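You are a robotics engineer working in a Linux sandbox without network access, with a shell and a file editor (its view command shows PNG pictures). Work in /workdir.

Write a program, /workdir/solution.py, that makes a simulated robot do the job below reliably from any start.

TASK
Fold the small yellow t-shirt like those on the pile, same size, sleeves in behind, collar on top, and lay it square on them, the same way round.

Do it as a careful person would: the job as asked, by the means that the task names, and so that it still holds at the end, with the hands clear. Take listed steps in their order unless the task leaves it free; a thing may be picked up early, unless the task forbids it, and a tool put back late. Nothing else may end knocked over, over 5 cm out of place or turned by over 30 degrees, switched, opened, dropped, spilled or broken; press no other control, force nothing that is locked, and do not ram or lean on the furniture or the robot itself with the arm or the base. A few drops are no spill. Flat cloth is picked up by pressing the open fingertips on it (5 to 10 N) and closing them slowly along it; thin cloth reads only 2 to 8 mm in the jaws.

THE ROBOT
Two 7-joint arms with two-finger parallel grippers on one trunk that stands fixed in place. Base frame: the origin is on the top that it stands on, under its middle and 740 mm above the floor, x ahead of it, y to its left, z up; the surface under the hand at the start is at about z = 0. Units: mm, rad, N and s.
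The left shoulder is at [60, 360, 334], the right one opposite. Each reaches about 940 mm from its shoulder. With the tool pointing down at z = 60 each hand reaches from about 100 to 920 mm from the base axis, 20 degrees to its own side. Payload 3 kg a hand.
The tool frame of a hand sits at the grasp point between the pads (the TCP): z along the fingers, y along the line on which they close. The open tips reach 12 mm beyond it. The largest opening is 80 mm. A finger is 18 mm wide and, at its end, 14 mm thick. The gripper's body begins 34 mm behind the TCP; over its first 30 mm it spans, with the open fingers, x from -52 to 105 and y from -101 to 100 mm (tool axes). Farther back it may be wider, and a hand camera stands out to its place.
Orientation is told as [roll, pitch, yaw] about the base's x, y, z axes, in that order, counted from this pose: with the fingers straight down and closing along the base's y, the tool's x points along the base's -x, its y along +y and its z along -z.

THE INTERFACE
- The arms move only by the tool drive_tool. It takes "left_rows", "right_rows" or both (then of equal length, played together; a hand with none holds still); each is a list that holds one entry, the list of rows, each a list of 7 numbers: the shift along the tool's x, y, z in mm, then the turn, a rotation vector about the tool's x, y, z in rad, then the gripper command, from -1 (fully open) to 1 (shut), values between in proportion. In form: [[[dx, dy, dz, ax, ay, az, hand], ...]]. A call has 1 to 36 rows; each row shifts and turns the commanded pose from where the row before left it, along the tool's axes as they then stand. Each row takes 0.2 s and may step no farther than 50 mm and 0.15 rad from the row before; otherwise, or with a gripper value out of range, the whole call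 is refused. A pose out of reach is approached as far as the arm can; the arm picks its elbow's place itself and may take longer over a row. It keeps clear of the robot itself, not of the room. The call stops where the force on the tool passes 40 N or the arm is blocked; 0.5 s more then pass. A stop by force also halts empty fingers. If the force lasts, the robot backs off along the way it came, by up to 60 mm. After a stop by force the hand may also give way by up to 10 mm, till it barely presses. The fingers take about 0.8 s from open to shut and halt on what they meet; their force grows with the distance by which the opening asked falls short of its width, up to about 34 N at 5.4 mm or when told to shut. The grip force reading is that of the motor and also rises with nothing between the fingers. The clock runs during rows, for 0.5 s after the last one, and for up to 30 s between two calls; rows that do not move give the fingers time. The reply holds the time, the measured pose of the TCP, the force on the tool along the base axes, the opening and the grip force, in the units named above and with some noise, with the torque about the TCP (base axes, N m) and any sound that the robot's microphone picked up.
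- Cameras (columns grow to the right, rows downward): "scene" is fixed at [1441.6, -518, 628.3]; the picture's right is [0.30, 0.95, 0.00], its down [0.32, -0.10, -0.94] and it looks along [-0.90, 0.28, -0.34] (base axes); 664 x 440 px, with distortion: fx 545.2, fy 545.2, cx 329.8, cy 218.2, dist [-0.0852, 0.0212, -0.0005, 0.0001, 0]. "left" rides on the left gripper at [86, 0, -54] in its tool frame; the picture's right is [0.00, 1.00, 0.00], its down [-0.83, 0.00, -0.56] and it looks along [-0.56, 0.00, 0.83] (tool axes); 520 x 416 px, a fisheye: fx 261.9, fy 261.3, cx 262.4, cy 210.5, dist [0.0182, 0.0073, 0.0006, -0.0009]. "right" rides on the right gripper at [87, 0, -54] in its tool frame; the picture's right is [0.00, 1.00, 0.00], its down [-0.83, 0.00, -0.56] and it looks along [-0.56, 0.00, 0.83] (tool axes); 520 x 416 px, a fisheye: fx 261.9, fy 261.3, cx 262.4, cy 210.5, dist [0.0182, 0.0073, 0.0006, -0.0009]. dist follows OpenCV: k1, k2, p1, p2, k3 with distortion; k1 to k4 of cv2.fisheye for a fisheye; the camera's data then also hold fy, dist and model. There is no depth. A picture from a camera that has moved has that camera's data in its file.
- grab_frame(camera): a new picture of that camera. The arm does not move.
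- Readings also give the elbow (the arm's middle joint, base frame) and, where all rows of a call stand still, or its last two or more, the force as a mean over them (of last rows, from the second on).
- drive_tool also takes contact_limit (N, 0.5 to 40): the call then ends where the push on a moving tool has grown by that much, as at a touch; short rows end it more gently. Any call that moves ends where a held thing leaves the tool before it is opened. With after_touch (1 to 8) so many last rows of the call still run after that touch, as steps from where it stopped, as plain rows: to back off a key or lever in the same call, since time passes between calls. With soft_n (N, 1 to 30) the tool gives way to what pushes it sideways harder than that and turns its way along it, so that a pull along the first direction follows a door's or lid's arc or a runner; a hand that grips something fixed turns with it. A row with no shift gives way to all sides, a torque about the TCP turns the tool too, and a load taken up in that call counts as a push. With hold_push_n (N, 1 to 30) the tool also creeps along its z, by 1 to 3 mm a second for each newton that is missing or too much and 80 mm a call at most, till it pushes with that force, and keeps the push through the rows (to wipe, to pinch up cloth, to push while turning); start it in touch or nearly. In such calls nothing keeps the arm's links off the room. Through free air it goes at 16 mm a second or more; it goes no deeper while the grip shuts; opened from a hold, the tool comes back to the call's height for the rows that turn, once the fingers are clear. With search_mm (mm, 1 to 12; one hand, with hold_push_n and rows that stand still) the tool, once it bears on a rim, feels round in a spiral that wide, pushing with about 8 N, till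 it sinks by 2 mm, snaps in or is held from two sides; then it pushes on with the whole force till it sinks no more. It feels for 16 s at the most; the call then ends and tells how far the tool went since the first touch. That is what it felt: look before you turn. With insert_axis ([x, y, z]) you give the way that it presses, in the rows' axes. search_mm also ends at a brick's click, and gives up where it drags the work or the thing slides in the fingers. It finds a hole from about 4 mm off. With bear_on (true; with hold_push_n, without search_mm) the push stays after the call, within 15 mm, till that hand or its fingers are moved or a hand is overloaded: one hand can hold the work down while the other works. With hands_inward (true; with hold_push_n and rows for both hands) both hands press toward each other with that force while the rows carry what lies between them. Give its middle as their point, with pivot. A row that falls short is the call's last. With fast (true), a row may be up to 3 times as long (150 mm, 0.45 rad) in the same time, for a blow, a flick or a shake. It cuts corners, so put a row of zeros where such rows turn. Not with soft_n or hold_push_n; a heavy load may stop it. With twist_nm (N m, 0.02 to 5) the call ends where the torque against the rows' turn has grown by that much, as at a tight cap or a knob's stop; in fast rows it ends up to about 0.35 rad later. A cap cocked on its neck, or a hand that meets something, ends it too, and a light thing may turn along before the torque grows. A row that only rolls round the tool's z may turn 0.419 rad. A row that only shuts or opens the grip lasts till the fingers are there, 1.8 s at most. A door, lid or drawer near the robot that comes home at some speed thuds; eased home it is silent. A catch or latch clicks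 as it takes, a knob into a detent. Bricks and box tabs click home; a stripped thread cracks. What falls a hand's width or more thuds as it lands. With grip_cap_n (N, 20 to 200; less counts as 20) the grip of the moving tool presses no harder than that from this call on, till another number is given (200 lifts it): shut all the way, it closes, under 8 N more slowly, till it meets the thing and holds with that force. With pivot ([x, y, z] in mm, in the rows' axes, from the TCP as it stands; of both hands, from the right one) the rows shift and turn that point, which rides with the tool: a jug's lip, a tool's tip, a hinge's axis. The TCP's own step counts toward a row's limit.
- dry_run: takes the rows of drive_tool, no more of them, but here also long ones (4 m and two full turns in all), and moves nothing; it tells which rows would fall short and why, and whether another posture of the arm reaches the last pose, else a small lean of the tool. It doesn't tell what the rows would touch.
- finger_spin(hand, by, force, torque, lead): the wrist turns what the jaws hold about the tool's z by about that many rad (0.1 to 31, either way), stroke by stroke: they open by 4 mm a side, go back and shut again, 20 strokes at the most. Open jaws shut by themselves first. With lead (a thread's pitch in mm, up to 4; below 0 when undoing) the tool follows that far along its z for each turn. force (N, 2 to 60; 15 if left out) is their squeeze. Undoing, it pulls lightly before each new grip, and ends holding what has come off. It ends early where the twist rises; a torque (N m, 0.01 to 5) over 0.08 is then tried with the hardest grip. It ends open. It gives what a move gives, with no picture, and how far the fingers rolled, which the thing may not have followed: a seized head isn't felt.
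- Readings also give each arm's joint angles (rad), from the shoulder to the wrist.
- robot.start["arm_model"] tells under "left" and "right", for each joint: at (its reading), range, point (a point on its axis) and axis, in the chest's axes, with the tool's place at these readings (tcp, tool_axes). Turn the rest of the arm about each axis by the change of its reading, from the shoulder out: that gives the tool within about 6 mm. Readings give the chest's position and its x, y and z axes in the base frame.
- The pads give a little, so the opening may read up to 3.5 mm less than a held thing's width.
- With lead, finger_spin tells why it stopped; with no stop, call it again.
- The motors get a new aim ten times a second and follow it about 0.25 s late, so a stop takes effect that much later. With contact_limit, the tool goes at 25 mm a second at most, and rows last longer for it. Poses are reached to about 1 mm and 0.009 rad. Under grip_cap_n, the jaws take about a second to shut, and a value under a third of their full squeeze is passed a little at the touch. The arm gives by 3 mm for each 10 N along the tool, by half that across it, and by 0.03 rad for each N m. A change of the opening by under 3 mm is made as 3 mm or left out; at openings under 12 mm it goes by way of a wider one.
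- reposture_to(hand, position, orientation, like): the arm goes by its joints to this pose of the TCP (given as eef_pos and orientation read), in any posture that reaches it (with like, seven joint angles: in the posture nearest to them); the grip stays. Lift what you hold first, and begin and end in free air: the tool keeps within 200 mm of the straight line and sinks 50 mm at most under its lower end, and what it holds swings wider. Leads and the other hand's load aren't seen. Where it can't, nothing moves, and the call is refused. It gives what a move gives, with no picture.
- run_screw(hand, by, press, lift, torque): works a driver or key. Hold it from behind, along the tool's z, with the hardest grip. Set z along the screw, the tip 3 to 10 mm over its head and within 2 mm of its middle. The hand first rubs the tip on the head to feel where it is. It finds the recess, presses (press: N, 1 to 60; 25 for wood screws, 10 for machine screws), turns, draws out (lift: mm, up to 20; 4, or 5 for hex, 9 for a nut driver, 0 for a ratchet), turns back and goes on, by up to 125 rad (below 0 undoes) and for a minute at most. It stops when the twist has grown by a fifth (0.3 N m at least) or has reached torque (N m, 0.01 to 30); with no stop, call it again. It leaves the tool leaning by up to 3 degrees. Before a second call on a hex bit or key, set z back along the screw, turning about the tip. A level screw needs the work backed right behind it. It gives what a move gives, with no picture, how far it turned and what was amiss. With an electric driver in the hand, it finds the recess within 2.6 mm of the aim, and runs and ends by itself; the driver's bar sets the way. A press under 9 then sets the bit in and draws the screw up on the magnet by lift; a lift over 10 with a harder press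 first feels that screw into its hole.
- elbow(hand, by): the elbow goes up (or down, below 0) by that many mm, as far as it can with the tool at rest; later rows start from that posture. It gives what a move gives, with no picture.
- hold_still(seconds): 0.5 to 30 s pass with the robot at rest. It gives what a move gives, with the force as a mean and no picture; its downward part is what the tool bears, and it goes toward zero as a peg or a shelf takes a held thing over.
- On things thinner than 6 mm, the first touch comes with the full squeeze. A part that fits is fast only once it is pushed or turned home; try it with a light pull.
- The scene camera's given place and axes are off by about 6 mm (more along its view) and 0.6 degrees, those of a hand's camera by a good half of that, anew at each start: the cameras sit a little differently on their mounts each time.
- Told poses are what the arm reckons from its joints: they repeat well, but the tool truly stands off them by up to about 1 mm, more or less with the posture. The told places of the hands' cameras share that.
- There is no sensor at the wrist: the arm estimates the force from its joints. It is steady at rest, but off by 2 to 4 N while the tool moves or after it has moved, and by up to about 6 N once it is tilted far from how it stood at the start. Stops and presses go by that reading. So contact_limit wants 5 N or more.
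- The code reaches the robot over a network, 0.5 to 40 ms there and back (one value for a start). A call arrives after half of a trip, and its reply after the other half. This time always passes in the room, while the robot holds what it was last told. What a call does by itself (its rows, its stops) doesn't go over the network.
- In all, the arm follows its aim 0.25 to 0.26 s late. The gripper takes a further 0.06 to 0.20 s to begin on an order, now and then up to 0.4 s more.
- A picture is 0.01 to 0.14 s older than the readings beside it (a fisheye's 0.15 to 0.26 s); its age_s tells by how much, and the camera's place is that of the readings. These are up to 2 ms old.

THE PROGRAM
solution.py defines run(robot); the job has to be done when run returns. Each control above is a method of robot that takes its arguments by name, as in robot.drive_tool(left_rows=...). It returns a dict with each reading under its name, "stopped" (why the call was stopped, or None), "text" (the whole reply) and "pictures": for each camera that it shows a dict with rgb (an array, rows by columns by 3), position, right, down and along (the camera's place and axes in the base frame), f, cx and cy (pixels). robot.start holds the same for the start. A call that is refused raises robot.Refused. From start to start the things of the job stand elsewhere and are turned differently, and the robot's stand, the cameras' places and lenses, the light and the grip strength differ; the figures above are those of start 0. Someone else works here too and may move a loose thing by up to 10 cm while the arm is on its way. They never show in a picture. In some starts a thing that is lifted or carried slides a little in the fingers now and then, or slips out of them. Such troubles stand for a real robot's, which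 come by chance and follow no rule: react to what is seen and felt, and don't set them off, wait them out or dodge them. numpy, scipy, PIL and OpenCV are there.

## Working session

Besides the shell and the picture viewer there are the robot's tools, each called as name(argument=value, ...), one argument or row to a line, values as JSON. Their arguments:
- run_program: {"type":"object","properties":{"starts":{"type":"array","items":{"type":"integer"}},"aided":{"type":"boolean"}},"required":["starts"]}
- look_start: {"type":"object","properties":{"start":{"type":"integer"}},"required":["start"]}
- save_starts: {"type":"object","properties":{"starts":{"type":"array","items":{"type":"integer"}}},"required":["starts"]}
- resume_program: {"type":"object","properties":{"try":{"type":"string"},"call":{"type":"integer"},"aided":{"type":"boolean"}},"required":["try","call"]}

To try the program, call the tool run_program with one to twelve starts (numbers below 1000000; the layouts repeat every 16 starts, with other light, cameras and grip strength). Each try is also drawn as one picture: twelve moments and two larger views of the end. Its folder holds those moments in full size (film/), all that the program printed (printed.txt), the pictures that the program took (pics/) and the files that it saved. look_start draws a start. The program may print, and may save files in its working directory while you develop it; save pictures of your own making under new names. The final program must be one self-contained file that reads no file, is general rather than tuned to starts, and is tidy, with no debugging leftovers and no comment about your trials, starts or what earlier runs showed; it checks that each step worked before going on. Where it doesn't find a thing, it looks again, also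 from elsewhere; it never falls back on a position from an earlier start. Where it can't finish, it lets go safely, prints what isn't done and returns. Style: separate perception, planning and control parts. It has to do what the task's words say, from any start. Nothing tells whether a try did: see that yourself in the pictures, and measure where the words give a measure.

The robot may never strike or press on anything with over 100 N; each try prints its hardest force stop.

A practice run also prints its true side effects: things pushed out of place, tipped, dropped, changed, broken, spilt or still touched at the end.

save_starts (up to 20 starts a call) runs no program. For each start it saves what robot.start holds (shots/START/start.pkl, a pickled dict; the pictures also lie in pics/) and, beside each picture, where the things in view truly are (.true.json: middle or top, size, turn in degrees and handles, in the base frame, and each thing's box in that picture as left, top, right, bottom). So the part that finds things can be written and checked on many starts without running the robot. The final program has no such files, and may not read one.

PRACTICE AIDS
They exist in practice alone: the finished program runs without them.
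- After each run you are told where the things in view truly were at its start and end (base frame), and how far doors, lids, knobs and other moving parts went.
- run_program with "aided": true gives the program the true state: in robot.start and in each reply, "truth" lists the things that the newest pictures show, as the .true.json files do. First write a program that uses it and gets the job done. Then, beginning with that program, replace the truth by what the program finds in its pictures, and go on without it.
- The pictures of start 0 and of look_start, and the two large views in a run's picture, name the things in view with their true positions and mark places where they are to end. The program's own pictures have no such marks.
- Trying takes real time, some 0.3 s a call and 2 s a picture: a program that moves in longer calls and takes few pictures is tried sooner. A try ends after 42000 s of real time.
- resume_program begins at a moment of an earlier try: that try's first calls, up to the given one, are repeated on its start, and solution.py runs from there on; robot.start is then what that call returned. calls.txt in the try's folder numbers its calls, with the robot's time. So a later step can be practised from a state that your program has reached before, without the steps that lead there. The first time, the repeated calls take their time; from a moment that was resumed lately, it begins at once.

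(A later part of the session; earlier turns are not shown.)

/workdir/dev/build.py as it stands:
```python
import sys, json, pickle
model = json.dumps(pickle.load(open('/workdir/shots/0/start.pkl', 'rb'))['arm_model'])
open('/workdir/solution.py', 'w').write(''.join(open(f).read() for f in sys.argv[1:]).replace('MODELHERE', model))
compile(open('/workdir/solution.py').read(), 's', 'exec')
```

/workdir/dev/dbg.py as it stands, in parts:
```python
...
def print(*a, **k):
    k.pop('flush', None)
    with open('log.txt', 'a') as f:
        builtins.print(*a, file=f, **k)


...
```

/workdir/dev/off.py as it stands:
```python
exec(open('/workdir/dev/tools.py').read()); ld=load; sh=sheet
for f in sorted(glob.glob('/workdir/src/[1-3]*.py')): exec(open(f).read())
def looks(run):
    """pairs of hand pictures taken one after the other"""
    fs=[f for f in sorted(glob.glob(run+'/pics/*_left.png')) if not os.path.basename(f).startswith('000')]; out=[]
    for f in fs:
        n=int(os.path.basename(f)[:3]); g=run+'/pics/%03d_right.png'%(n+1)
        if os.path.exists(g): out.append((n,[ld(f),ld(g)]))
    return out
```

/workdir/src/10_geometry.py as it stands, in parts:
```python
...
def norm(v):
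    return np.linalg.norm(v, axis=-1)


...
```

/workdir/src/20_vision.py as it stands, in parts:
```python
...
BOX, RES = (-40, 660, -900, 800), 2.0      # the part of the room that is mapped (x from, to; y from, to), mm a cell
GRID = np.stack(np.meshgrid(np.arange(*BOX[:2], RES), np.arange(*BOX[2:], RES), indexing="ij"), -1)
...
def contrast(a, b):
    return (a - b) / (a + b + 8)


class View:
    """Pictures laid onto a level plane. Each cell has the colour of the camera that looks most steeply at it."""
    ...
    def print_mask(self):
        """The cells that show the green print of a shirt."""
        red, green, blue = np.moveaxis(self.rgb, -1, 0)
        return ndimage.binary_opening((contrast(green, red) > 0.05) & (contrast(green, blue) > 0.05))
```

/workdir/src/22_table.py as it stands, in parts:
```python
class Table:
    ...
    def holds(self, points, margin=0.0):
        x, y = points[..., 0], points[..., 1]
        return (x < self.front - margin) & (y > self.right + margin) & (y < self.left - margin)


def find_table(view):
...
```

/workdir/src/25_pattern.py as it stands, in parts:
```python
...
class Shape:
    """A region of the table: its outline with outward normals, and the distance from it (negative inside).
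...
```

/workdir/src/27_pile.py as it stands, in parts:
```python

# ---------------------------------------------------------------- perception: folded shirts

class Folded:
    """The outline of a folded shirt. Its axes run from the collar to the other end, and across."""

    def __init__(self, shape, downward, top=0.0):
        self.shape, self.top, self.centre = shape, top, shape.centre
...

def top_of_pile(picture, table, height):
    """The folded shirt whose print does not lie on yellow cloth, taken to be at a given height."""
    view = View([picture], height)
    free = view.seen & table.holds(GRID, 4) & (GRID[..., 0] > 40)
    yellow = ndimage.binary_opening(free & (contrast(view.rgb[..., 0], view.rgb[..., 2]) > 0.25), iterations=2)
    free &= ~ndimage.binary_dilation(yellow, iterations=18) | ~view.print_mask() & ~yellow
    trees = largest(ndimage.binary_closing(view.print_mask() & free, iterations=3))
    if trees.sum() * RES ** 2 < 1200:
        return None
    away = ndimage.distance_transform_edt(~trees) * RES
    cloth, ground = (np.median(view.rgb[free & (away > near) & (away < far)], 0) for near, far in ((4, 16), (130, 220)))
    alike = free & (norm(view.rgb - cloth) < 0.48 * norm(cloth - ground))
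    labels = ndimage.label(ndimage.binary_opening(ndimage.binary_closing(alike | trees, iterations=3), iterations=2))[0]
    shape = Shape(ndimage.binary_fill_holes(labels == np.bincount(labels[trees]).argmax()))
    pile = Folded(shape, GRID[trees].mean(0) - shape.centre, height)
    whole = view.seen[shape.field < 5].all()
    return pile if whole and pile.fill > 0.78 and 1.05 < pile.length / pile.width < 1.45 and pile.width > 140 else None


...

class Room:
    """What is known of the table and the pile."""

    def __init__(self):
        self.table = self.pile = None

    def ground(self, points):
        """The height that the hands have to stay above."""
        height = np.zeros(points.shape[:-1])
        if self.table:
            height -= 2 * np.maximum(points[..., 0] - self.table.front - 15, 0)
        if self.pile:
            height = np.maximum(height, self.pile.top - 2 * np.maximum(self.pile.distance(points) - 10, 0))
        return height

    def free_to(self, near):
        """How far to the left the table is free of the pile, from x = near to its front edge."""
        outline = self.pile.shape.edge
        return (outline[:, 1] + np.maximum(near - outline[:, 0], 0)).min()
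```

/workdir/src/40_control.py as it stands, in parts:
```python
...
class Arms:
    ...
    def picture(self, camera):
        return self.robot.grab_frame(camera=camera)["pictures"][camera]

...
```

```bash
cd /workdir; python3 - <<'EOF'
s=open('/workdir/src/27_pile.py').read()
a=s.index('def top_of_pile'); b=s.index('class Room')
s=s[:a]+'''def shirt_around(trees, view, free):
    """The region that has the colour of the cloth round a print."""
    away = ndimage.distance_transform_edt(~trees) * RES
    rings = [free & (away > near) & (away < far) for near, far in ((4, 16), (130, 220))]
    if min(ring.sum() for ring in rings) < 200:
        return None
    cloth, ground = (np.median(view.rgb[ring], 0) for ring in rings)
    alike = ndimage.binary_closing(trees | free & (norm(view.rgb - cloth) < 0.5 * norm(cloth - ground)), iterations=3)
    labels = ndimage.label(ndimage.binary_opening(alike, iterations=2) | trees)[0]
    shape = Shape(ndimage.binary_fill_holes(labels == labels[trees][0]))
    return shape if shape.area > 20000 and view.seen[shape.field < 5].all() else None


def find_pile(picture, table, top):
    """The pile's top shirt, if its top is at the given height, and the middle of its print."""
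    view, eye = View([picture], top - RIM_DROP), picture["position"]
    behind = eye[:2] + (GRID - eye[:2]) * eye[2] / (eye[2] - top)
    free = view.seen & table.holds(behind, 6) & (GRID[..., 0] > 40) & (contrast(view.rgb[..., 0], view.rgb[..., 2]) < 0.2)
    labels = ndimage.label(ndimage.binary_closing(view.print_mask() & free, iterations=3))[0]
    for label in np.flatnonzero(np.bincount(labels.ravel()) * RES ** 2 > 1200)[1:]:
        shape, middle = shirt_around(labels == label, view, free), GRID[labels == label].mean(0)
        pile = shape and Folded(shape, middle - shape.centre, top)
        if pile and pile.fill > 0.8 and 1.05 < pile.length / pile.width < 1.45:
            return pile, middle
    return None, None


def height_from_two(pictures, places, level):
    """The height of a point that two pictures show at these places on a level plane."""
    first, second = ((p["position"][:2] - place) / (p["position"][2] - level) for p, place in zip(pictures, places))
    return level + (places[1] - places[0]) @ (first - second) / norm(first - second) ** 2


'''+s[b:]
s=s.replace('''folded shirts

class''','''folded shirts

RIM_DROP = 12.0             # a folded shirt is widest this far below its top


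class''')
open('/workdir/src/27_pile.py','w').write(s)
EOF
cat > tmp/t.py <<'EOF'
exec(open('/workdir/dev/off.py').read()); import time
PILES = {0:(284,188,60),1:(324,456,86),2:(343,318,113),3:(261,118,115),4:(291,416,117),5:(259,178,71),6:(299,481,85),7:(342,236,83),8:(258,98,123),9:(316,295,64),10:(310,245,77),11:(349,407,86),12:(304,263,90),13:(333,419,66),14:(313,217,83),15:(238,542,98)}
for r in sorted(glob.glob('runs/023*')):
    s=int(r.split('start')[1]); p=PILES[s%16]; L=[ld(f) for f in sorted(glob.glob(r+'/pics/*_left.png'))[1:]]
    T=find_table(View([L[0],ld(sorted(glob.glob(r+'/pics/*_right.png'))[1])])); Q,M=zip(*[find_pile(x,T,42) for x in L])
    print(s,*['|%3d %3d %4.1f %dx%d %.2f'%(*(q.centre-p[:2]),np.degrees(q.angle)-p[2]+90,q.length,q.width,q.fill) if q else '| none' for q in Q],'h %.0f %.0f'%(height_from_two(L[1:],M[1:],30),height_from_two(L[::2],M[::2],30)) if all(Q) else '',p[1]+160-315)
EOF
python3 tmp/t.py
```

```text
16 |  2  -4  0.4 220x181 0.94 |  3   0  0.7 220x181 0.94 |  4  -5  0.2 219x183 0.93 h 46 45 33
17 |  4   5  1.3 217x179 0.94 |  4   2  1.1 217x180 0.93 |  3   2  0.6 218x179 0.93 h 31 35 301
18 |  3  -2  1.0 220x181 0.94 |  2  -2  1.0 220x181 0.94 |  2  -5  0.5 221x185 0.93 h 43 42 163
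19 |  5   4  0.5 216x178 0.90 |  4   3  1.6 217x177 0.94 |  5   5  0.6 215x178 0.93 h 25 38 -37
20 |  0  -7  1.1 219x180 0.94 |  3  -6  1.3 219x180 0.94 |  3  -9  1.0 220x182 0.93 h 39 37 261
21 |  2  -4  1.1 217x179 0.94 |  2  -7  1.3 219x178 0.93 |  2  -2  0.9 218x179 0.93 h 14 19 23
22 |  0   2  0.5 218x179 0.93 |  0   0  0.5 218x179 0.93 |  0  -1  0.4 219x180 0.93 h 40 37 326
25 |  1  -2  1.1 216x179 0.94 |  6  -5  0.9 216x180 0.94 |  2  -3  0.6 216x183 0.92 h 28 36 140
27 | -3  -3  0.8 220x179 0.94 | -2  -2  0.9 221x180 0.93 | -1  -7  0.0 221x182 0.93 h 42 36 252
29 |  4  -3  1.6 216x176 0.94 |  7  -2  1.5 216x176 0.94 |  6   0  1.5 217x177 0.93 h 24 24 264
31 |  1  -3  0.9 217x177 0.94 |  3   0  0.3 217x178 0.93 |  4  -2 -0.3 216x181 0.92 h 44 30 387
8 |  7   1  0.7 218x184 0.92 |  6   3  1.4 219x180 0.93 |  6   3  0.8 218x182 0.93 h 34 48 -57
```

```bash
cd /workdir && ls -la . src dev sim tmp | head -150 && wc -l src/*.py && cat dev/b.sh
```

```text
.:
total 84
drwxr-xr-x 10 agent agent  4096 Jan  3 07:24 .
drwxr-xr-x 22 root  root   4096 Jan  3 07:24 ..
drwxr-xr-x  2 agent agent  4096 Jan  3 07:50 dev
drwxr-xr-x  2 agent agent  4096 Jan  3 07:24 pics
drwxr-xr-x 77 agent agent  4096 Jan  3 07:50 runs
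drwxr-xr-x 18 agent agent  4096 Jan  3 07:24 shots
drwxr-xr-x  2 agent agent  4096 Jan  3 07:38 sim
-rw-r--r--  1 agent agent 43754 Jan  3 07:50 solution.py
drwxr-xr-x  2 agent agent  4096 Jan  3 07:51 src
drwxr-xr-x  3 agent agent  4096 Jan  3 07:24 start0
drwxr-xr-x  6 agent agent  4096 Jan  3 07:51 tmp

dev:
total 172
drwxr-xr-x  2 agent agent 4096 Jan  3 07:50 .
drwxr-xr-x 10 agent agent 4096 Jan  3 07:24 ..
-rw-r--r--  1 agent agent   70 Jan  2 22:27 b.sh
-rw-r--r--  1 agent agent 4888 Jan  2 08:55 base.py
-rw-r--r--  1 agent agent  285 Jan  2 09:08 build.py
-rw-r--r--  1 agent agent 3303 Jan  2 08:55 cam.py
-rw-r--r--  1 agent agent 1973 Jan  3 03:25 coll.py
-rw-r--r--  1 agent agent 4148 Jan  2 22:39 dbg.py
-rw-r--r--  1 agent agent  745 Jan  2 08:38 e1.py
-rw-r--r--  1 agent agent 1950 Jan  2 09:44 e10.py
-rw-r--r--  1 agent agent 3106 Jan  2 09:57 e11.py
-rw-r--r--  1 agent agent 6065 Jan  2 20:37 e12.py
-rw-r--r--  1 agent agent 3159 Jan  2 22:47 e13.py
-rw-r--r--  1 agent agent 5547 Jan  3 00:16 e14.py
-rw-r--r--  1 agent agent 4696 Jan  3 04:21 e15.py
-rw-r--r--  1 agent agent 5806 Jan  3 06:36 e16.py
-rw-r--r--  1 agent agent  788 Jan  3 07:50 e17.py
-rw-r--r--  1 agent agent 1199 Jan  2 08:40 e2.py
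-rw-r--r--  1 agent agent  264 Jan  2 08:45 e3.py
-rw-r--r--  1 agent agent  824 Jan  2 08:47 e4.py
-rw-r--r--  1 agent agent 2323 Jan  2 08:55 e5.py
-rw-r--r--  1 agent agent 2097 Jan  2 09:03 e6.py
-rw-r--r--  1 agent agent 1789 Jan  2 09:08 e7.py
-rw-r--r--  1 agent agent 1071 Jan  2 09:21 e8.py
-rw-r--r--  1 agent agent 1231 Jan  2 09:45 e9.py
-rw-r--r--  1 agent agent 3699 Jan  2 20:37 fake.py
-rw-r--r--  1 agent agent  815 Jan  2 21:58 fitreal.py
-rw-r--r--  1 agent agent 2247 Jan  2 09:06 iksim.py
-rw-r--r--  1 agent agent 1098 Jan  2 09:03 kin.py
-rw-r--r--  1 agent agent 1911 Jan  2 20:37 lib7.py
-rw-r--r--  1 agent agent  494 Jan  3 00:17 off.py
-rw-r--r--  1 agent agent  622 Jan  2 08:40 pics.py
-rw-r--r--  1 agent agent 1088 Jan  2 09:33 q.py
-rw-r--r--  1 agent agent  886 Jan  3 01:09 sc.py
-rw-r--r--  1 agent agent 1615 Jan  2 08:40 tools.py
-rw-r--r--  1 agent agent 1085 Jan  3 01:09 v2.py
-rw-r--r--  1 agent agent 1434 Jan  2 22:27 views.py

sim:
total 116
drwxr-xr-x  2 agent agent  4096 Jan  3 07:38 .
drwxr-xr-x 10 agent agent  4096 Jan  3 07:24 ..
-rw-r--r--  1 agent agent  5456 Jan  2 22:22 acts.py
-rw-r--r--  1 agent agent 20821 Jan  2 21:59 cloth.py
-rw-r--r--  1 agent agent  1488 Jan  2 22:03 e1.py
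-rw-r--r--  1 agent agent 13250 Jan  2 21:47 jit.py
-rw-r--r--  1 agent agent  3665 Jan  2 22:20 learn.py
-rw-r--r--  1 agent agent  3623 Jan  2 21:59 pol1.py
-rw-r--r--  1 agent agent  1537 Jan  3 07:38 scan.py
-rw-r--r--  1 agent agent   704 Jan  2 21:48 t1.py
-rw-r--r--  1 agent agent  1061 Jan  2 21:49 t2.py
-rw-r--r--  1 agent agent  1811 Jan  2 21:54 t3.py
-rw-r--r--  1 agent agent  1269 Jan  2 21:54 t4.py
-rw-r--r--  1 agent agent  2624 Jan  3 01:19 t5.py
-rw-r--r--  1 agent agent   927 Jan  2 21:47 t_jit.py
-rw-r--r--  1 agent agent  8757 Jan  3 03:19 try.py
-rw-r--r--  1 agent agent  6489 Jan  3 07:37 u.py

src:
total 68
drwxr-xr-x  2 agent agent 4096 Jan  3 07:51 .
drwxr-xr-x 10 agent agent 4096 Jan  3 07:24 ..
-rw-r--r--  1 agent agent 1517 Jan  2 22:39 10_geometry.py
-rw-r--r--  1 agent agent 3361 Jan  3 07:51 20_vision.py
-rw-r--r--  1 agent agent 1046 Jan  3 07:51 22_table.py
-rw-r--r--  1 agent agent 8048 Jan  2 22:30 25_pattern.py
-rw-r--r--  1 agent agent 4446 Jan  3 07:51 27_pile.py
-rw-r--r--  1 agent agent 2999 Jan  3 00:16 30_planning.py
-rw-r--r--  1 agent agent 9097 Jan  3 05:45 35_kinematics.py
-rw-r--r--  1 agent agent 4194 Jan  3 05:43 40_control.py
-rw-r--r--  1 agent agent 6029 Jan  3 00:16 45_handling.py

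tmp:
total 9472
drwxr-xr-x  6 agent agent    4096 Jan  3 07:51 .
drwxr-xr-x 10 agent agent    4096 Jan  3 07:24 ..
-rw-r--r--  1 agent agent  562861 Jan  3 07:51 a.png
-rw-r--r--  1 agent agent 3260328 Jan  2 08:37 all0.png
-rw-r--r--  1 agent agent 3076038 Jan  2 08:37 all1.png
-rw-r--r--  1 agent agent  320435 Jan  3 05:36 b.png
drwxr-xr-x 10 agent agent    4096 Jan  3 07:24 fake
drwxr-xr-x  2 agent agent    4096 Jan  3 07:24 learn
-rw-r--r--  1 agent agent   14932 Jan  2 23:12 learn_a.txt
-rw-r--r--  1 agent agent    4182 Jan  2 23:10 learn_b.txt
-rw-r--r--  1 agent agent    1925 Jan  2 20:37 log.txt
-rw-r--r--  1 agent agent     936 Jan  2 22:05 o1
-rw-r--r--  1 agent agent     963 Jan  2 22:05 o2
-rw-r--r--  1 agent agent    1242 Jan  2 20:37 patch.py
-rw-r--r--  1 agent agent    1593 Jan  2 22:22 pc.py
-rw-r--r--  1 agent agent     867 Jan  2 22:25 pd.py
-rw-r--r--  1 agent agent    1466 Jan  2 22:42 pk.py
-rw-r--r--  1 agent agent    1382 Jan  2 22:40 pl.py
-rw-r--r--  1 agent agent    1139 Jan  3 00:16 pp.py
-rw-r--r--  1 agent agent    1056 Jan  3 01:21 pq.py
-rw-r--r--  1 agent agent    2048 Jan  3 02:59 pr.py
-rw-r--r--  1 agent agent     284 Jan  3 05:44 pre.py
-rw-r--r--  1 agent agent     468 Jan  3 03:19 pre2.py
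-rw-r--r--  1 agent agent     287 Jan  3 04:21 pre3.py
-rw-r--r--  1 agent agent     864 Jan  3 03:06 ps.py
-rw-r--r--  1 agent agent    1058 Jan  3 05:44 pt.py
-rw-r--r--  1 agent agent    2196 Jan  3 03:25 pu.py
-rw-r--r--  1 agent agent    1814 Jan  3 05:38 pv.py
-rw-r--r--  1 agent agent     821 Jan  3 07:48 pw.py
-rw-r--r--  1 agent agent     491 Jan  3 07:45 reg.py
-rw-r--r--  1 agent agent  118285 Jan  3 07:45 s1.txt
-rw-r--r--  1 agent agent  121454 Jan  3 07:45 s2.txt
-rw-r--r--  1 agent agent     462 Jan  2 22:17 sc.py
drwxr-xr-x  2 agent agent    4096 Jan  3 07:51 src_old
drwxr-xr-x  2 agent agent    4096 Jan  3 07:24 states
-rw-r--r--  1 agent agent     844 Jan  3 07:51 t.py
-rw-r--r--  1 agent agent  218689 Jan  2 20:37 v01_s1turn.png
-rw-r--r--  1 agent agent  295516 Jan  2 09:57 v01_start.png
-rw-r--r--  1 agent agent  218689 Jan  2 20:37 v02_s2turn.png
-rw-r--r--  1 agent agent  295902 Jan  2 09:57 v02_trail1.png
-rw-r--r--  1 agent agent  244752 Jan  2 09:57 v03_trail2.png
-rw-r--r--  1 agent agent  245938 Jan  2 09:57 v04_diag.png
-rw-r--r--  1 agent agent  243292 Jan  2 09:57 v05_turn.png
-rw-r--r--  1 agent agent  296948 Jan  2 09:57 v06_foldA.png
-rw-r--r--  1 agent agent    1372 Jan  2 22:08 z.py
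   65 src/10_geometry.py
   68 src/20_vision.py
   25 src/22_table.py
  144 src/25_pattern.py
   91 src/27_pile.py
   66 src/30_planning.py
  149 src/35_kinematics.py
   96 src/40_control.py
  130 src/45_handling.py
  834 total
cd /workdir; python3 dev/build.py src/[1-4]*.py dev/dbg.py "$@"; date
```

```bash
cd /workdir && cat src/10_geometry.py src/20_vision.py src/22_table.py
```

```text
from collections import namedtuple

import numpy as np
import cv2
from scipy import ndimage
from scipy.spatial.transform import Rotation

HANDS = ("left", "right")
OTHER = {"left": "right", "right": "left"}
SIDE = {"left": 1, "right": -1}
SHOULDER = {"left": np.array([60.0, 360.0, 334.0]), "right": np.array([60.0, -360.0, 334.0])}
DOWN = np.diag([-1.0, 1.0, -1.0])


class Trouble(Exception):
    """A step did not go as planned."""


# ---------------------------------------------------------------- geometry

def norm(v):
    return np.linalg.norm(v, axis=-1)


def unit(v):
    v = np.asarray(v, float)
    return v / np.maximum(norm(v), 1e-9)[..., None]


def perp(v):
    return np.array([-v[1], v[0]])


def cross2(a, b):
    return a[..., 0] * b[..., 1] - a[..., 1] * b[..., 0]


def turned(points, angle):
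    c, s = np.cos(angle), np.sin(angle)
    return np.stack([c * points[..., 0] - s * points[..., 1], s * points[..., 0] + c * points[..., 1]], -1)


def heading(angle):
    return np.array([np.cos(angle), np.sin(angle)])


def angle_of(v):
    return np.arctan2(v[1], v[0])


def wrap(angle, period=2 * np.pi):
    return (angle + period / 2) % period - period / 2


def at(xy, z):
    return np.array([xy[0], xy[1], z], float)


def rpy(roll=0.0, pitch=0.0, yaw=0.0):
    return Rotation.from_euler("xyz", [roll, pitch, yaw]).as_matrix() @ DOWN


def turn_between(a, b):
    """Rotation vector, in the axes of frame a, that leads to frame b."""
    return Rotation.from_matrix(a.T @ b).as_rotvec()


# ---------------------------------------------------------------- perception: pictures

BOX, RES = (-40, 660, -900, 800), 2.0      # the part of the room that is mapped (x from, to; y from, to), mm a cell
GRID = np.stack(np.meshgrid(np.arange(*BOX[:2], RES), np.arange(*BOX[2:], RES), indexing="ij"), -1)
LENS_LIMIT = 1.04           # rad from the axis of a hand's camera
FINGERS_FROM = 0.22         # rad below that axis


def project(picture, points):
    """Pixels of points in the picture of a hand's camera, and whether the points are in free view."""
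    ray = points - picture["position"]
    x, y, z = (ray @ np.asarray(picture[axis]) for axis in ("right", "down", "along"))
    radius = np.maximum(np.hypot(x, y), 1e-9)
    angle = np.arctan2(radius, z)
    scale = angle * np.polyval([*picture["dist"][::-1], 1], angle ** 2) / radius
    column, row = x * scale * picture["f"] + picture["cx"], y * scale * picture["fy"] + picture["cy"]
    free = (angle < LENS_LIMIT) & (y * scale < FINGERS_FROM) & (row > 1)
    return column, row, free & (column > 1) & (column < picture["rgb"].shape[1] - 2)


def largest(mask):
    labels, count = ndimage.label(mask)
    return labels == 1 + np.argmax(np.bincount(labels.ravel())[1:]) if count else mask


def contrast(a, b):
    return (a - b) / (a + b + 8)


class View:
    """Pictures laid onto a level plane. Each cell has the colour of the camera that looks most steeply at it."""

    def __init__(self, pictures, height=4.0):
        self.pictures = pictures
        points = np.dstack([GRID, np.full(GRID.shape[:2], height)])
        colours, self.free, steep = [], [], []
        for picture in pictures:
            column, row, free = project(picture, points)
            colour = cv2.remap(picture["rgb"], column.astype(np.float32), row.astype(np.float32), cv2.INTER_LINEAR)
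            colours.append(cv2.GaussianBlur(colour.astype(np.float32), (0, 0), 0.7))
            self.free.append(free)
            steep.append(free * unit(picture["position"] - points)[..., 2])
        self.colours, self.free = np.array(colours), np.array(self.free)
        self.seen = self.free.any(0)
        self.rgb = np.take_along_axis(self.colours, np.argmax(steep, 0)[None, ..., None], 0)[0] * self.seen[..., None]

    def agreed(self, masks):
        """The cells that belong to a mask in every picture that shows them."""
        return (masks | ~self.free).all(0) & self.seen

    def shirt(self, table):
        """The cells that the yellow shirt covers, its print included."""
        red, green, blue = np.moveaxis(self.colours, -1, 0)
        warm, leaf = contrast(green, blue), contrast(green, red)
        inside = table.holds(GRID, -6)
        core = largest(ndimage.binary_opening(self.agreed((warm > 0.2) & (leaf < 0.03) & (leaf > -0.22)) & inside))
        if core.sum() * RES ** 2 < 6000:
            return None
        away = ndimage.distance_transform_edt(~core) * RES
        rim = ((warm > 0.13) & (away <= 4)) | ((warm > 0.05) & (leaf > 0.03) & (away < 50))
        return ndimage.binary_fill_holes(largest(core | (self.agreed(rim) & inside)))

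    def print_mask(self):
        """The cells that show the green print of a shirt."""
        red, green, blue = np.moveaxis(self.rgb, -1, 0)
        return ndimage.binary_opening((contrast(green, red) > 0.05) & (contrast(green, blue) > 0.05))


class Table:
    """The top that the robot stands on: its front edge and its two ends."""

    def __init__(self, front, right, left):
        self.front, self.right, self.left = front, right, left

    def holds(self, points, margin=0.0):
        x, y = points[..., 0], points[..., 1]
        return (x < self.front - margin) & (y > self.right + margin) & (y < self.left - margin)


def find_table(view):
    red, _, blue = np.moveaxis(view.rgb, -1, 0)
    tint = contrast(blue, red)
    near = view.seen & (GRID[..., 0] > 150) & (GRID[..., 0] < 400) & (np.abs(GRID[..., 1]) < 450)
    top = largest(ndimage.binary_opening(tint > 0.35 * np.median(tint[near]), iterations=2))
    columns = top.any(0) & view.seen[GRID[:, 0, 0] > 550].any(0)
    if columns.sum() * RES < 400:
        return None
    fronts = np.where(top, GRID[..., 0], -np.inf).max(0)[columns]
    front = np.percentile(fronts, 60)
    across = GRID[0, :, 1][top[(GRID[:, 0, 0] > 200) & (GRID[:, 0, 0] < front)].sum(0) > 10]
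    return Table(front, across.min(), across.max())
```

```bash
cd /workdir && cat src/25_pattern.py src/27_pile.py src/30_planning.py
```

```text
# ---------------------------------------------------------------- perception: the shirt's pattern

HALF_PATTERN = np.array([(0, 0), (155, 0), (152, 244), (188, 236), (239, 306), (148, 380), (62, 411), (51, 420),
                         (32, 408), (0, 403)], float)       # across from the middle line, up from the hem
PATTERN = np.vstack([HALF_PATTERN, HALF_PATTERN[-2:0:-1] * [-1, 1]])
CHEST = np.array([0.0, 220.0])


def mirrored(points, origin, normal):
    """Folds the points that lie beyond a line back over it."""
    return points - 2 * np.maximum((points - origin) @ normal, 0)[..., None] * normal


class Shape:
    """A region of the table: its outline with outward normals, and the distance from it (negative inside).
    Beyond x = front the region may go on unseen."""

    def __init__(self, mask, front=np.inf, origin=None, step=7.0):
        self.mask, self.front = mask, front
        self.origin = np.array([BOX[0], BOX[2]], float) if origin is None else origin
        ring = max(cv2.findContours(mask.astype(np.uint8), cv2.RETR_EXTERNAL, cv2.CHAIN_APPROX_NONE)[0], key=len)
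        ring = ndimage.gaussian_filter1d(ring[:, 0, ::-1] * RES + self.origin, 1.0, axis=0, mode="wrap")
        if cross2(ring, np.roll(ring, -1, 0)).sum() < 0:
            ring = ring[::-1]
        run = np.r_[0, np.cumsum(norm(np.roll(ring, -1, 0) - ring))]
        along = np.linspace(0, run[-1], max(int(run[-1] / step), 8), endpoint=False)
        self.edge = np.column_stack([np.interp(along, run[:-1], ring[:, k]) for k in (0, 1)])
        self.normals = turned(unit(np.roll(self.edge, -1, 0) - np.roll(self.edge, 1, 0)), -np.pi / 2)
        self.step = step
        outside, inside = (cv2.distanceTransform(m.astype(np.uint8), cv2.DIST_L2, 5) for m in (~mask, mask))
        self.field = RES * np.where(mask, 0.5 - inside, outside - 0.5)
        self.slope = unit(np.dstack(np.gradient(cv2.GaussianBlur(self.field, (0, 0), 2.0))))
        self.points = np.argwhere(mask) * RES + self.origin
        self.sparse = np.argwhere(mask[::7, ::7]) * 7 * RES + self.origin
        self.area = len(self.points) * RES ** 2
        self.centre = self.points.mean(0)

    def cells(self, points):
        cell = np.clip(np.round((points - self.origin) / RES).astype(int), 0, np.array(self.mask.shape) - 1)
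        return cell[..., 0], cell[..., 1]

    def distance(self, points):
        return self.field[self.cells(np.minimum(points, [self.front - 4, np.inf]))]

    def agreement(self, points, normals, slack=7.0):
        """How well each point, with its normal, lies on the outline (0 to 1)."""
        cells = self.cells(points)
        facing = np.clip(((self.slope[cells] * normals).sum(-1) - 0.8) / 0.15, 0, 1)
        return facing * np.exp(-(self.field[cells] / slack) ** 2) * (points[..., 0] < self.front - 6)

    def inward(self, point, reach=45.0):
        return unit(self.points[norm(self.points - point) < reach].mean(0) - point)

    def sharpness(self, reach=40.0):
        """For each point of the outline: 0 where it runs straight, towards 1 at a tip."""
        covered = (norm(self.edge[:, None] - self.points[::3]) < reach).sum(1) * 3 * RES ** 2
        return 1 - covered / (np.pi * reach ** 2 / 2)

    def creases(self, count=3):
        """The longest straight stretches of the hull, as (point, outward normal)."""
        hull = cv2.approxPolyDP(cv2.convexHull(self.edge.astype(np.float32)), 14, True)[:, 0].astype(float)
        sides = np.roll(hull, -1, 0) - hull
        lines = []
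        for k in np.argsort(-norm(sides) * (hull[:, 0] + sides[:, 0] / 2 < self.front - 10))[:count]:
            normal = unit(perp(sides[k]))
            normal *= np.sign(normal @ (hull[k] + sides[k] / 2 - self.centre))
            share = (self.edge - hull[k]) @ sides[k] / (sides[k] @ sides[k])
            depth = ((self.edge - hull[k]) @ normal)[(share > 0.1) & (share < 0.9) & (self.normals @ normal > 0.5)]
            lines.append((hull[k] + normal * (4 + (np.median(depth) if len(depth) else 0)), normal))
        return lines


def pattern_shape():
    origin = np.array([-400.0, -180.0])
    mask = np.zeros((400, 400), np.uint8)
    cv2.fillPoly(mask, [np.round((PATTERN - origin)[:, ::-1] / RES * 8).astype(np.int32)], 1, shift=3)
    return Shape(mask > 0, origin=origin)


SHIRT = pattern_shape()


class Lie:
    """How the shirt lies: the place of its pattern, and the line along which a part is folded back."""

    def __init__(self, shape, angle, chest, crease):
        self.shape, self.angle, self.chest, self.crease = shape, angle, chest, crease
        origin, normal = crease
        spread, normals = self.spread(SHIRT.edge), turned(SHIRT.normals, angle)
        self.beyond = (spread - origin) @ normal
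        flap = self.beyond > 0
        self.edge = mirrored(spread, origin, normal)
        self.normals = normals - 2 * (flap * (normals @ normal))[:, None] * normal
        self.seen = shape.agreement(self.edge, self.normals, np.where(flap, 12.0, 7.0)) * (np.abs(self.beyond) > 12)
        body = self.spread(SHIRT.sparse)
        self.flap_share = np.mean((body - origin) @ normal > 0)
        self.missing = np.clip((shape.distance(mirrored(body, origin, normal)) - 4) / 12, 0, 1).mean()
        extra = np.minimum(SHIRT.distance(self.pattern(shape.sparse)), SHIRT.distance(self.pattern(self.image(shape.sparse))))
        self.extra = np.clip((extra - 4) / 12, 0, 1).sum() / len(SHIRT.sparse)
        self.score = SHIRT.step * (self.seen * np.where(flap, 0.4, 1.0)).sum() - 1500 * self.missing - 5000 * self.extra

    def spread(self, pattern_points):
        return self.chest + turned(np.asarray(pattern_points, float) - CHEST, self.angle)

    def pattern(self, points):
        return CHEST + turned(points - self.chest, -self.angle)

    def image(self, points):
        origin, normal = self.crease
        return points - 2 * ((points - origin) @ normal)[..., None] * normal


def pattern_places(shape, count=40):
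    """Places of the pattern that share much of their outline with a shape: by votes, then refined."""
    angles, cell, size = np.radians(np.arange(0, 360, 5)), 10.0, 80
    votes = np.zeros((len(angles), size, size), np.float32)
    for k, angle in enumerate(angles):
        mine, theirs = np.nonzero((shape.normals @ turned(SHIRT.normals, angle).T > 0.95)
                                  & (shape.edge[:, :1] < shape.front - 6))
        shift = shape.edge[mine] - turned(SHIRT.edge - CHEST, angle)[theirs] - shape.centre
        index = np.clip(np.round(shift / cell).astype(int) + size // 2, 0, size - 1)
        votes[k] = np.bincount(index[:, 0] * size + index[:, 1], minlength=size * size).reshape(size, size)
    votes = ndimage.gaussian_filter(votes, (0.4, 0.7, 0.7), mode="wrap")
    peaks = np.argwhere((votes == ndimage.maximum_filter(votes, 3, mode="wrap")) & (votes > 2))
    peaks = peaks[np.argsort(-votes[tuple(peaks.T)])[:3 * count]]
    angle, chest = angles[peaks[:, 0]], shape.centre + (peaks[:, 1:] - size // 2) * cell
    for slack in (14.0, 12.0, 9.0, 7.0, 7.0):
        arm, normals = turned(SHIRT.edge - CHEST, angle[:, None]), turned(SHIRT.normals, angle[:, None])
        weight = shape.agreement(chest[:, None] + arm, normals, slack)
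        rows = np.dstack([normals, cross2(arm, normals) / 200])
        step = np.linalg.solve(np.einsum("nk,nki,nkj->nij", weight, rows, rows) + 0.3 * np.eye(3),
                               -np.einsum("nk,nki->ni", weight * shape.distance(chest[:, None] + arm), rows)[..., None])
        chest, angle = chest + step[:, :2, 0], angle + step[:, 2, 0] / 200
    covered = (shape.distance(chest[:, None] + turned(SHIRT.sparse - CHEST, angle[:, None])) < 4).mean(1)
    best = np.argsort(-(SHIRT.step * weight.sum(1) + 1000 * covered))[:count]
    return zip(angle[best], chest[best])


def fit_shirt(shape):
    creases = shape.creases()
    lies = [Lie(shape, angle, chest, crease) for angle, chest in pattern_places(shape) for crease in creases]
    return max(lies, key=lambda lie: lie.score, default=None)


# ---------------------------------------------------------------- perception: folded shirts

RIM_DROP = 12.0             # a folded shirt is widest this far below its top


class Folded:
    """The outline of a folded shirt. Its axes run from the collar to the other end, and across."""

    def __init__(self, shape, downward, top=0.0):
        self.shape, self.top, self.centre = shape, top, shape.centre
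        turn = np.radians(cv2.minAreaRect(shape.edge.astype(np.float32))[2])
        self.angle = angle_of(downward) + wrap(turn - angle_of(downward), np.pi / 2)
        for _ in range(2):
            along, right, left = self.sides()
            self.angle += np.polyfit(along, (right + left) / 2, 1)[0]
        outline = self.local(shape.edge)
        self.length, self.width = np.ptp(outline, axis=0)
        self.centre = self.place(*(outline.min(0) + outline.max(0)) / 2)
        self.fill = shape.area / (self.length * self.width)

    def place(self, along, across=0.0):
        return self.centre + turned(np.array([along, across]), self.angle)

    def local(self, points):
        return turned(points - self.centre, -self.angle)

    def sides(self, count=12):
        """Stations along the axis, short of both ends, and how far the cloth reaches to each side there."""
        along, across = self.local(self.shape.points).T
        stations = np.percentile(along, np.linspace(14, 88, count))
        bands = [across[np.abs(along - station) < 5] for station in stations]
        return stations, np.array([band.min() for band in bands]), np.array([band.max() for band in bands])

    def distance(self, points):
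        return (np.abs(self.local(points)) - [self.length / 2, self.width / 2]).max(-1)


def shirt_around(trees, view, free):
    """The region that has the colour of the cloth round a print."""
    away = ndimage.distance_transform_edt(~trees) * RES
    rings = [free & (away > near) & (away < far) for near, far in ((4, 16), (130, 220))]
    if min(ring.sum() for ring in rings) < 200:
        return None
    cloth, ground = (np.median(view.rgb[ring], 0) for ring in rings)
    alike = ndimage.binary_closing(trees | free & (norm(view.rgb - cloth) < 0.5 * norm(cloth - ground)), iterations=3)
    labels = ndimage.label(ndimage.binary_opening(alike, iterations=2) | trees)[0]
    shape = Shape(ndimage.binary_fill_holes(labels == labels[trees][0]))
    return shape if shape.area > 20000 and view.seen[shape.field < 5].all() else None


def find_pile(picture, table, top):
    """The pile's top shirt, if its top is at the given height, and the middle of its print."""
    view, eye = View([picture], top - RIM_DROP), picture["position"]
    behind = eye[:2] + (GRID - eye[:2]) * eye[2] / (eye[2] - top)
    free = view.seen & table.holds(behind, 6) & (GRID[..., 0] > 40) & (contrast(view.rgb[..., 0], view.rgb[..., 2]) < 0.2)
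    labels = ndimage.label(ndimage.binary_closing(view.print_mask() & free, iterations=3))[0]
    for label in np.flatnonzero(np.bincount(labels.ravel()) * RES ** 2 > 1200)[1:]:
        shape, middle = shirt_around(labels == label, view, free), GRID[labels == label].mean(0)
        pile = shape and Folded(shape, middle - shape.centre, top)
        if pile and pile.fill > 0.8 and 1.05 < pile.length / pile.width < 1.45:
            return pile, middle
    return None, None


def height_from_two(pictures, places, level):
    """The height of a point that two pictures show at these places on a level plane."""
    first, second = ((p["position"][:2] - place) / (p["position"][2] - level) for p, place in zip(pictures, places))
    return level + (places[1] - places[0]) @ (first - second) / norm(first - second) ** 2


class Room:
    """What is known of the table and the pile."""

    def __init__(self):
        self.table = self.pile = None

    def ground(self, points):
        """The height that the hands have to stay above."""
        height = np.zeros(points.shape[:-1])
        if self.table:
            height -= 2 * np.maximum(points[..., 0] - self.table.front - 15, 0)
        if self.pile:
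            height = np.maximum(height, self.pile.top - 2 * np.maximum(self.pile.distance(points) - 10, 0))
        return height

    def free_to(self, near):
        """How far to the left the table is free of the pile, from x = near to its front edge."""
        outline = self.pile.shape.edge
        return (outline[:, 1] + np.maximum(near - outline[:, 0], 0)).min()


# ---------------------------------------------------------------- planning: where to take hold

INSET = 20.0                # how far inside the outline a pinch is set
EDGE_ROOM = 32.0            # ... and how far from the table's edge
FOLD_LINE = np.array([(108.0, 14.0), (108.0, 378.0)])


def corners(shape):
    """Places to pinch at the tips of an outline, as (point, sharpness, whether the tip hangs over the edge)."""
    sharpness = shape.sharpness()
    rank = sharpness.copy()
    rank[cv2.convexHull(shape.edge.astype(np.float32), returnPoints=False)[:, 0]] += 0.1
    tips, places = [], []
    for i in np.argsort(-rank):
        if rank[i] > 0.14 and all(norm(shape.edge[i] - shape.edge[j]) > 40 for j in tips):
            tips.append(i)
    limit = shape.front - EDGE_ROOM
    for i in tips:
        point = shape.edge[i] + INSET * shape.inward(shape.edge[i])
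        if point[0] <= limit:
            places.append((point, sharpness[i], 0.0))
        else:
            rim = shape.edge[np.argmin(norm(shape.edge - point) + 1e4 * (shape.edge[:, 0] > limit))]
            places.append((np.minimum(rim + INSET * shape.inward(rim), [limit, np.inf]), 0.0, 1.0))
    return places


def opening_pairs(shape, held):
    """Pairs of tips, the most promising first."""
    places, rated = corners(shape), []
    for i, (a, sharp_a, cut_a) in enumerate(places):
        for b, sharp_b, cut_b in places[:i]:
            span = norm(a - b)
            if span < 110:
                continue
            line = (b - a) / span
            out = perp(line) * np.sign((a - shape.centre) @ perp(line))
            along = (shape.edge - a) @ line
            beyond = np.mean((shape.sparse - a) @ out > 18)
            over = max(-along.min(), 0) + max(along.max() - span, 0)
            fresh = max(min([norm(p - h) for h in held] + [200]) for p in (a, b))
            rated.append((min(span, 380) / 300 - 3 * beyond - over / 400 + 0.5 * min(sharp_a, sharp_b) + fresh / 300
                          + 0.2 * out[0], a, b))
    return [(a, b) for _, a, b in sorted(rated, key=lambda r: -r[0])]


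def fold_line_pairs(lie):
    """The ends of a lengthwise fold line, if they lie open on the table."""
    pairs = []
    for side in (1, -1):
        marks = FOLD_LINE * [side, 1]
        points = lie.spread(marks)
        open_ = (points - lie.crease[0]) @ lie.crease[1] < -30
        alone = SHIRT.distance(lie.pattern(lie.image(points))) > 22
        proved = [lie.seen[norm(SHIRT.edge - mark) < 50].mean() > 0.35 for mark in marks]
        if np.all(open_ & alone & proved & (points[:, 0] < lie.shape.front - EDGE_ROOM + 8)):
            pairs.append(tuple(points))
    return sorted(pairs, key=lambda pair: -pair[0][0] - pair[1][0])


def nearest_x(y, span):
    """How near to the robot two hands can lay cloth down."""
    offsets = np.abs(np.abs(y + np.array([span, -span]) / 2) - SHOULDER["left"][1])
    return SHOULDER["left"][0] + max(np.sqrt(max(185 ** 2 - offsets.min() ** 2, 0)), 95)
```

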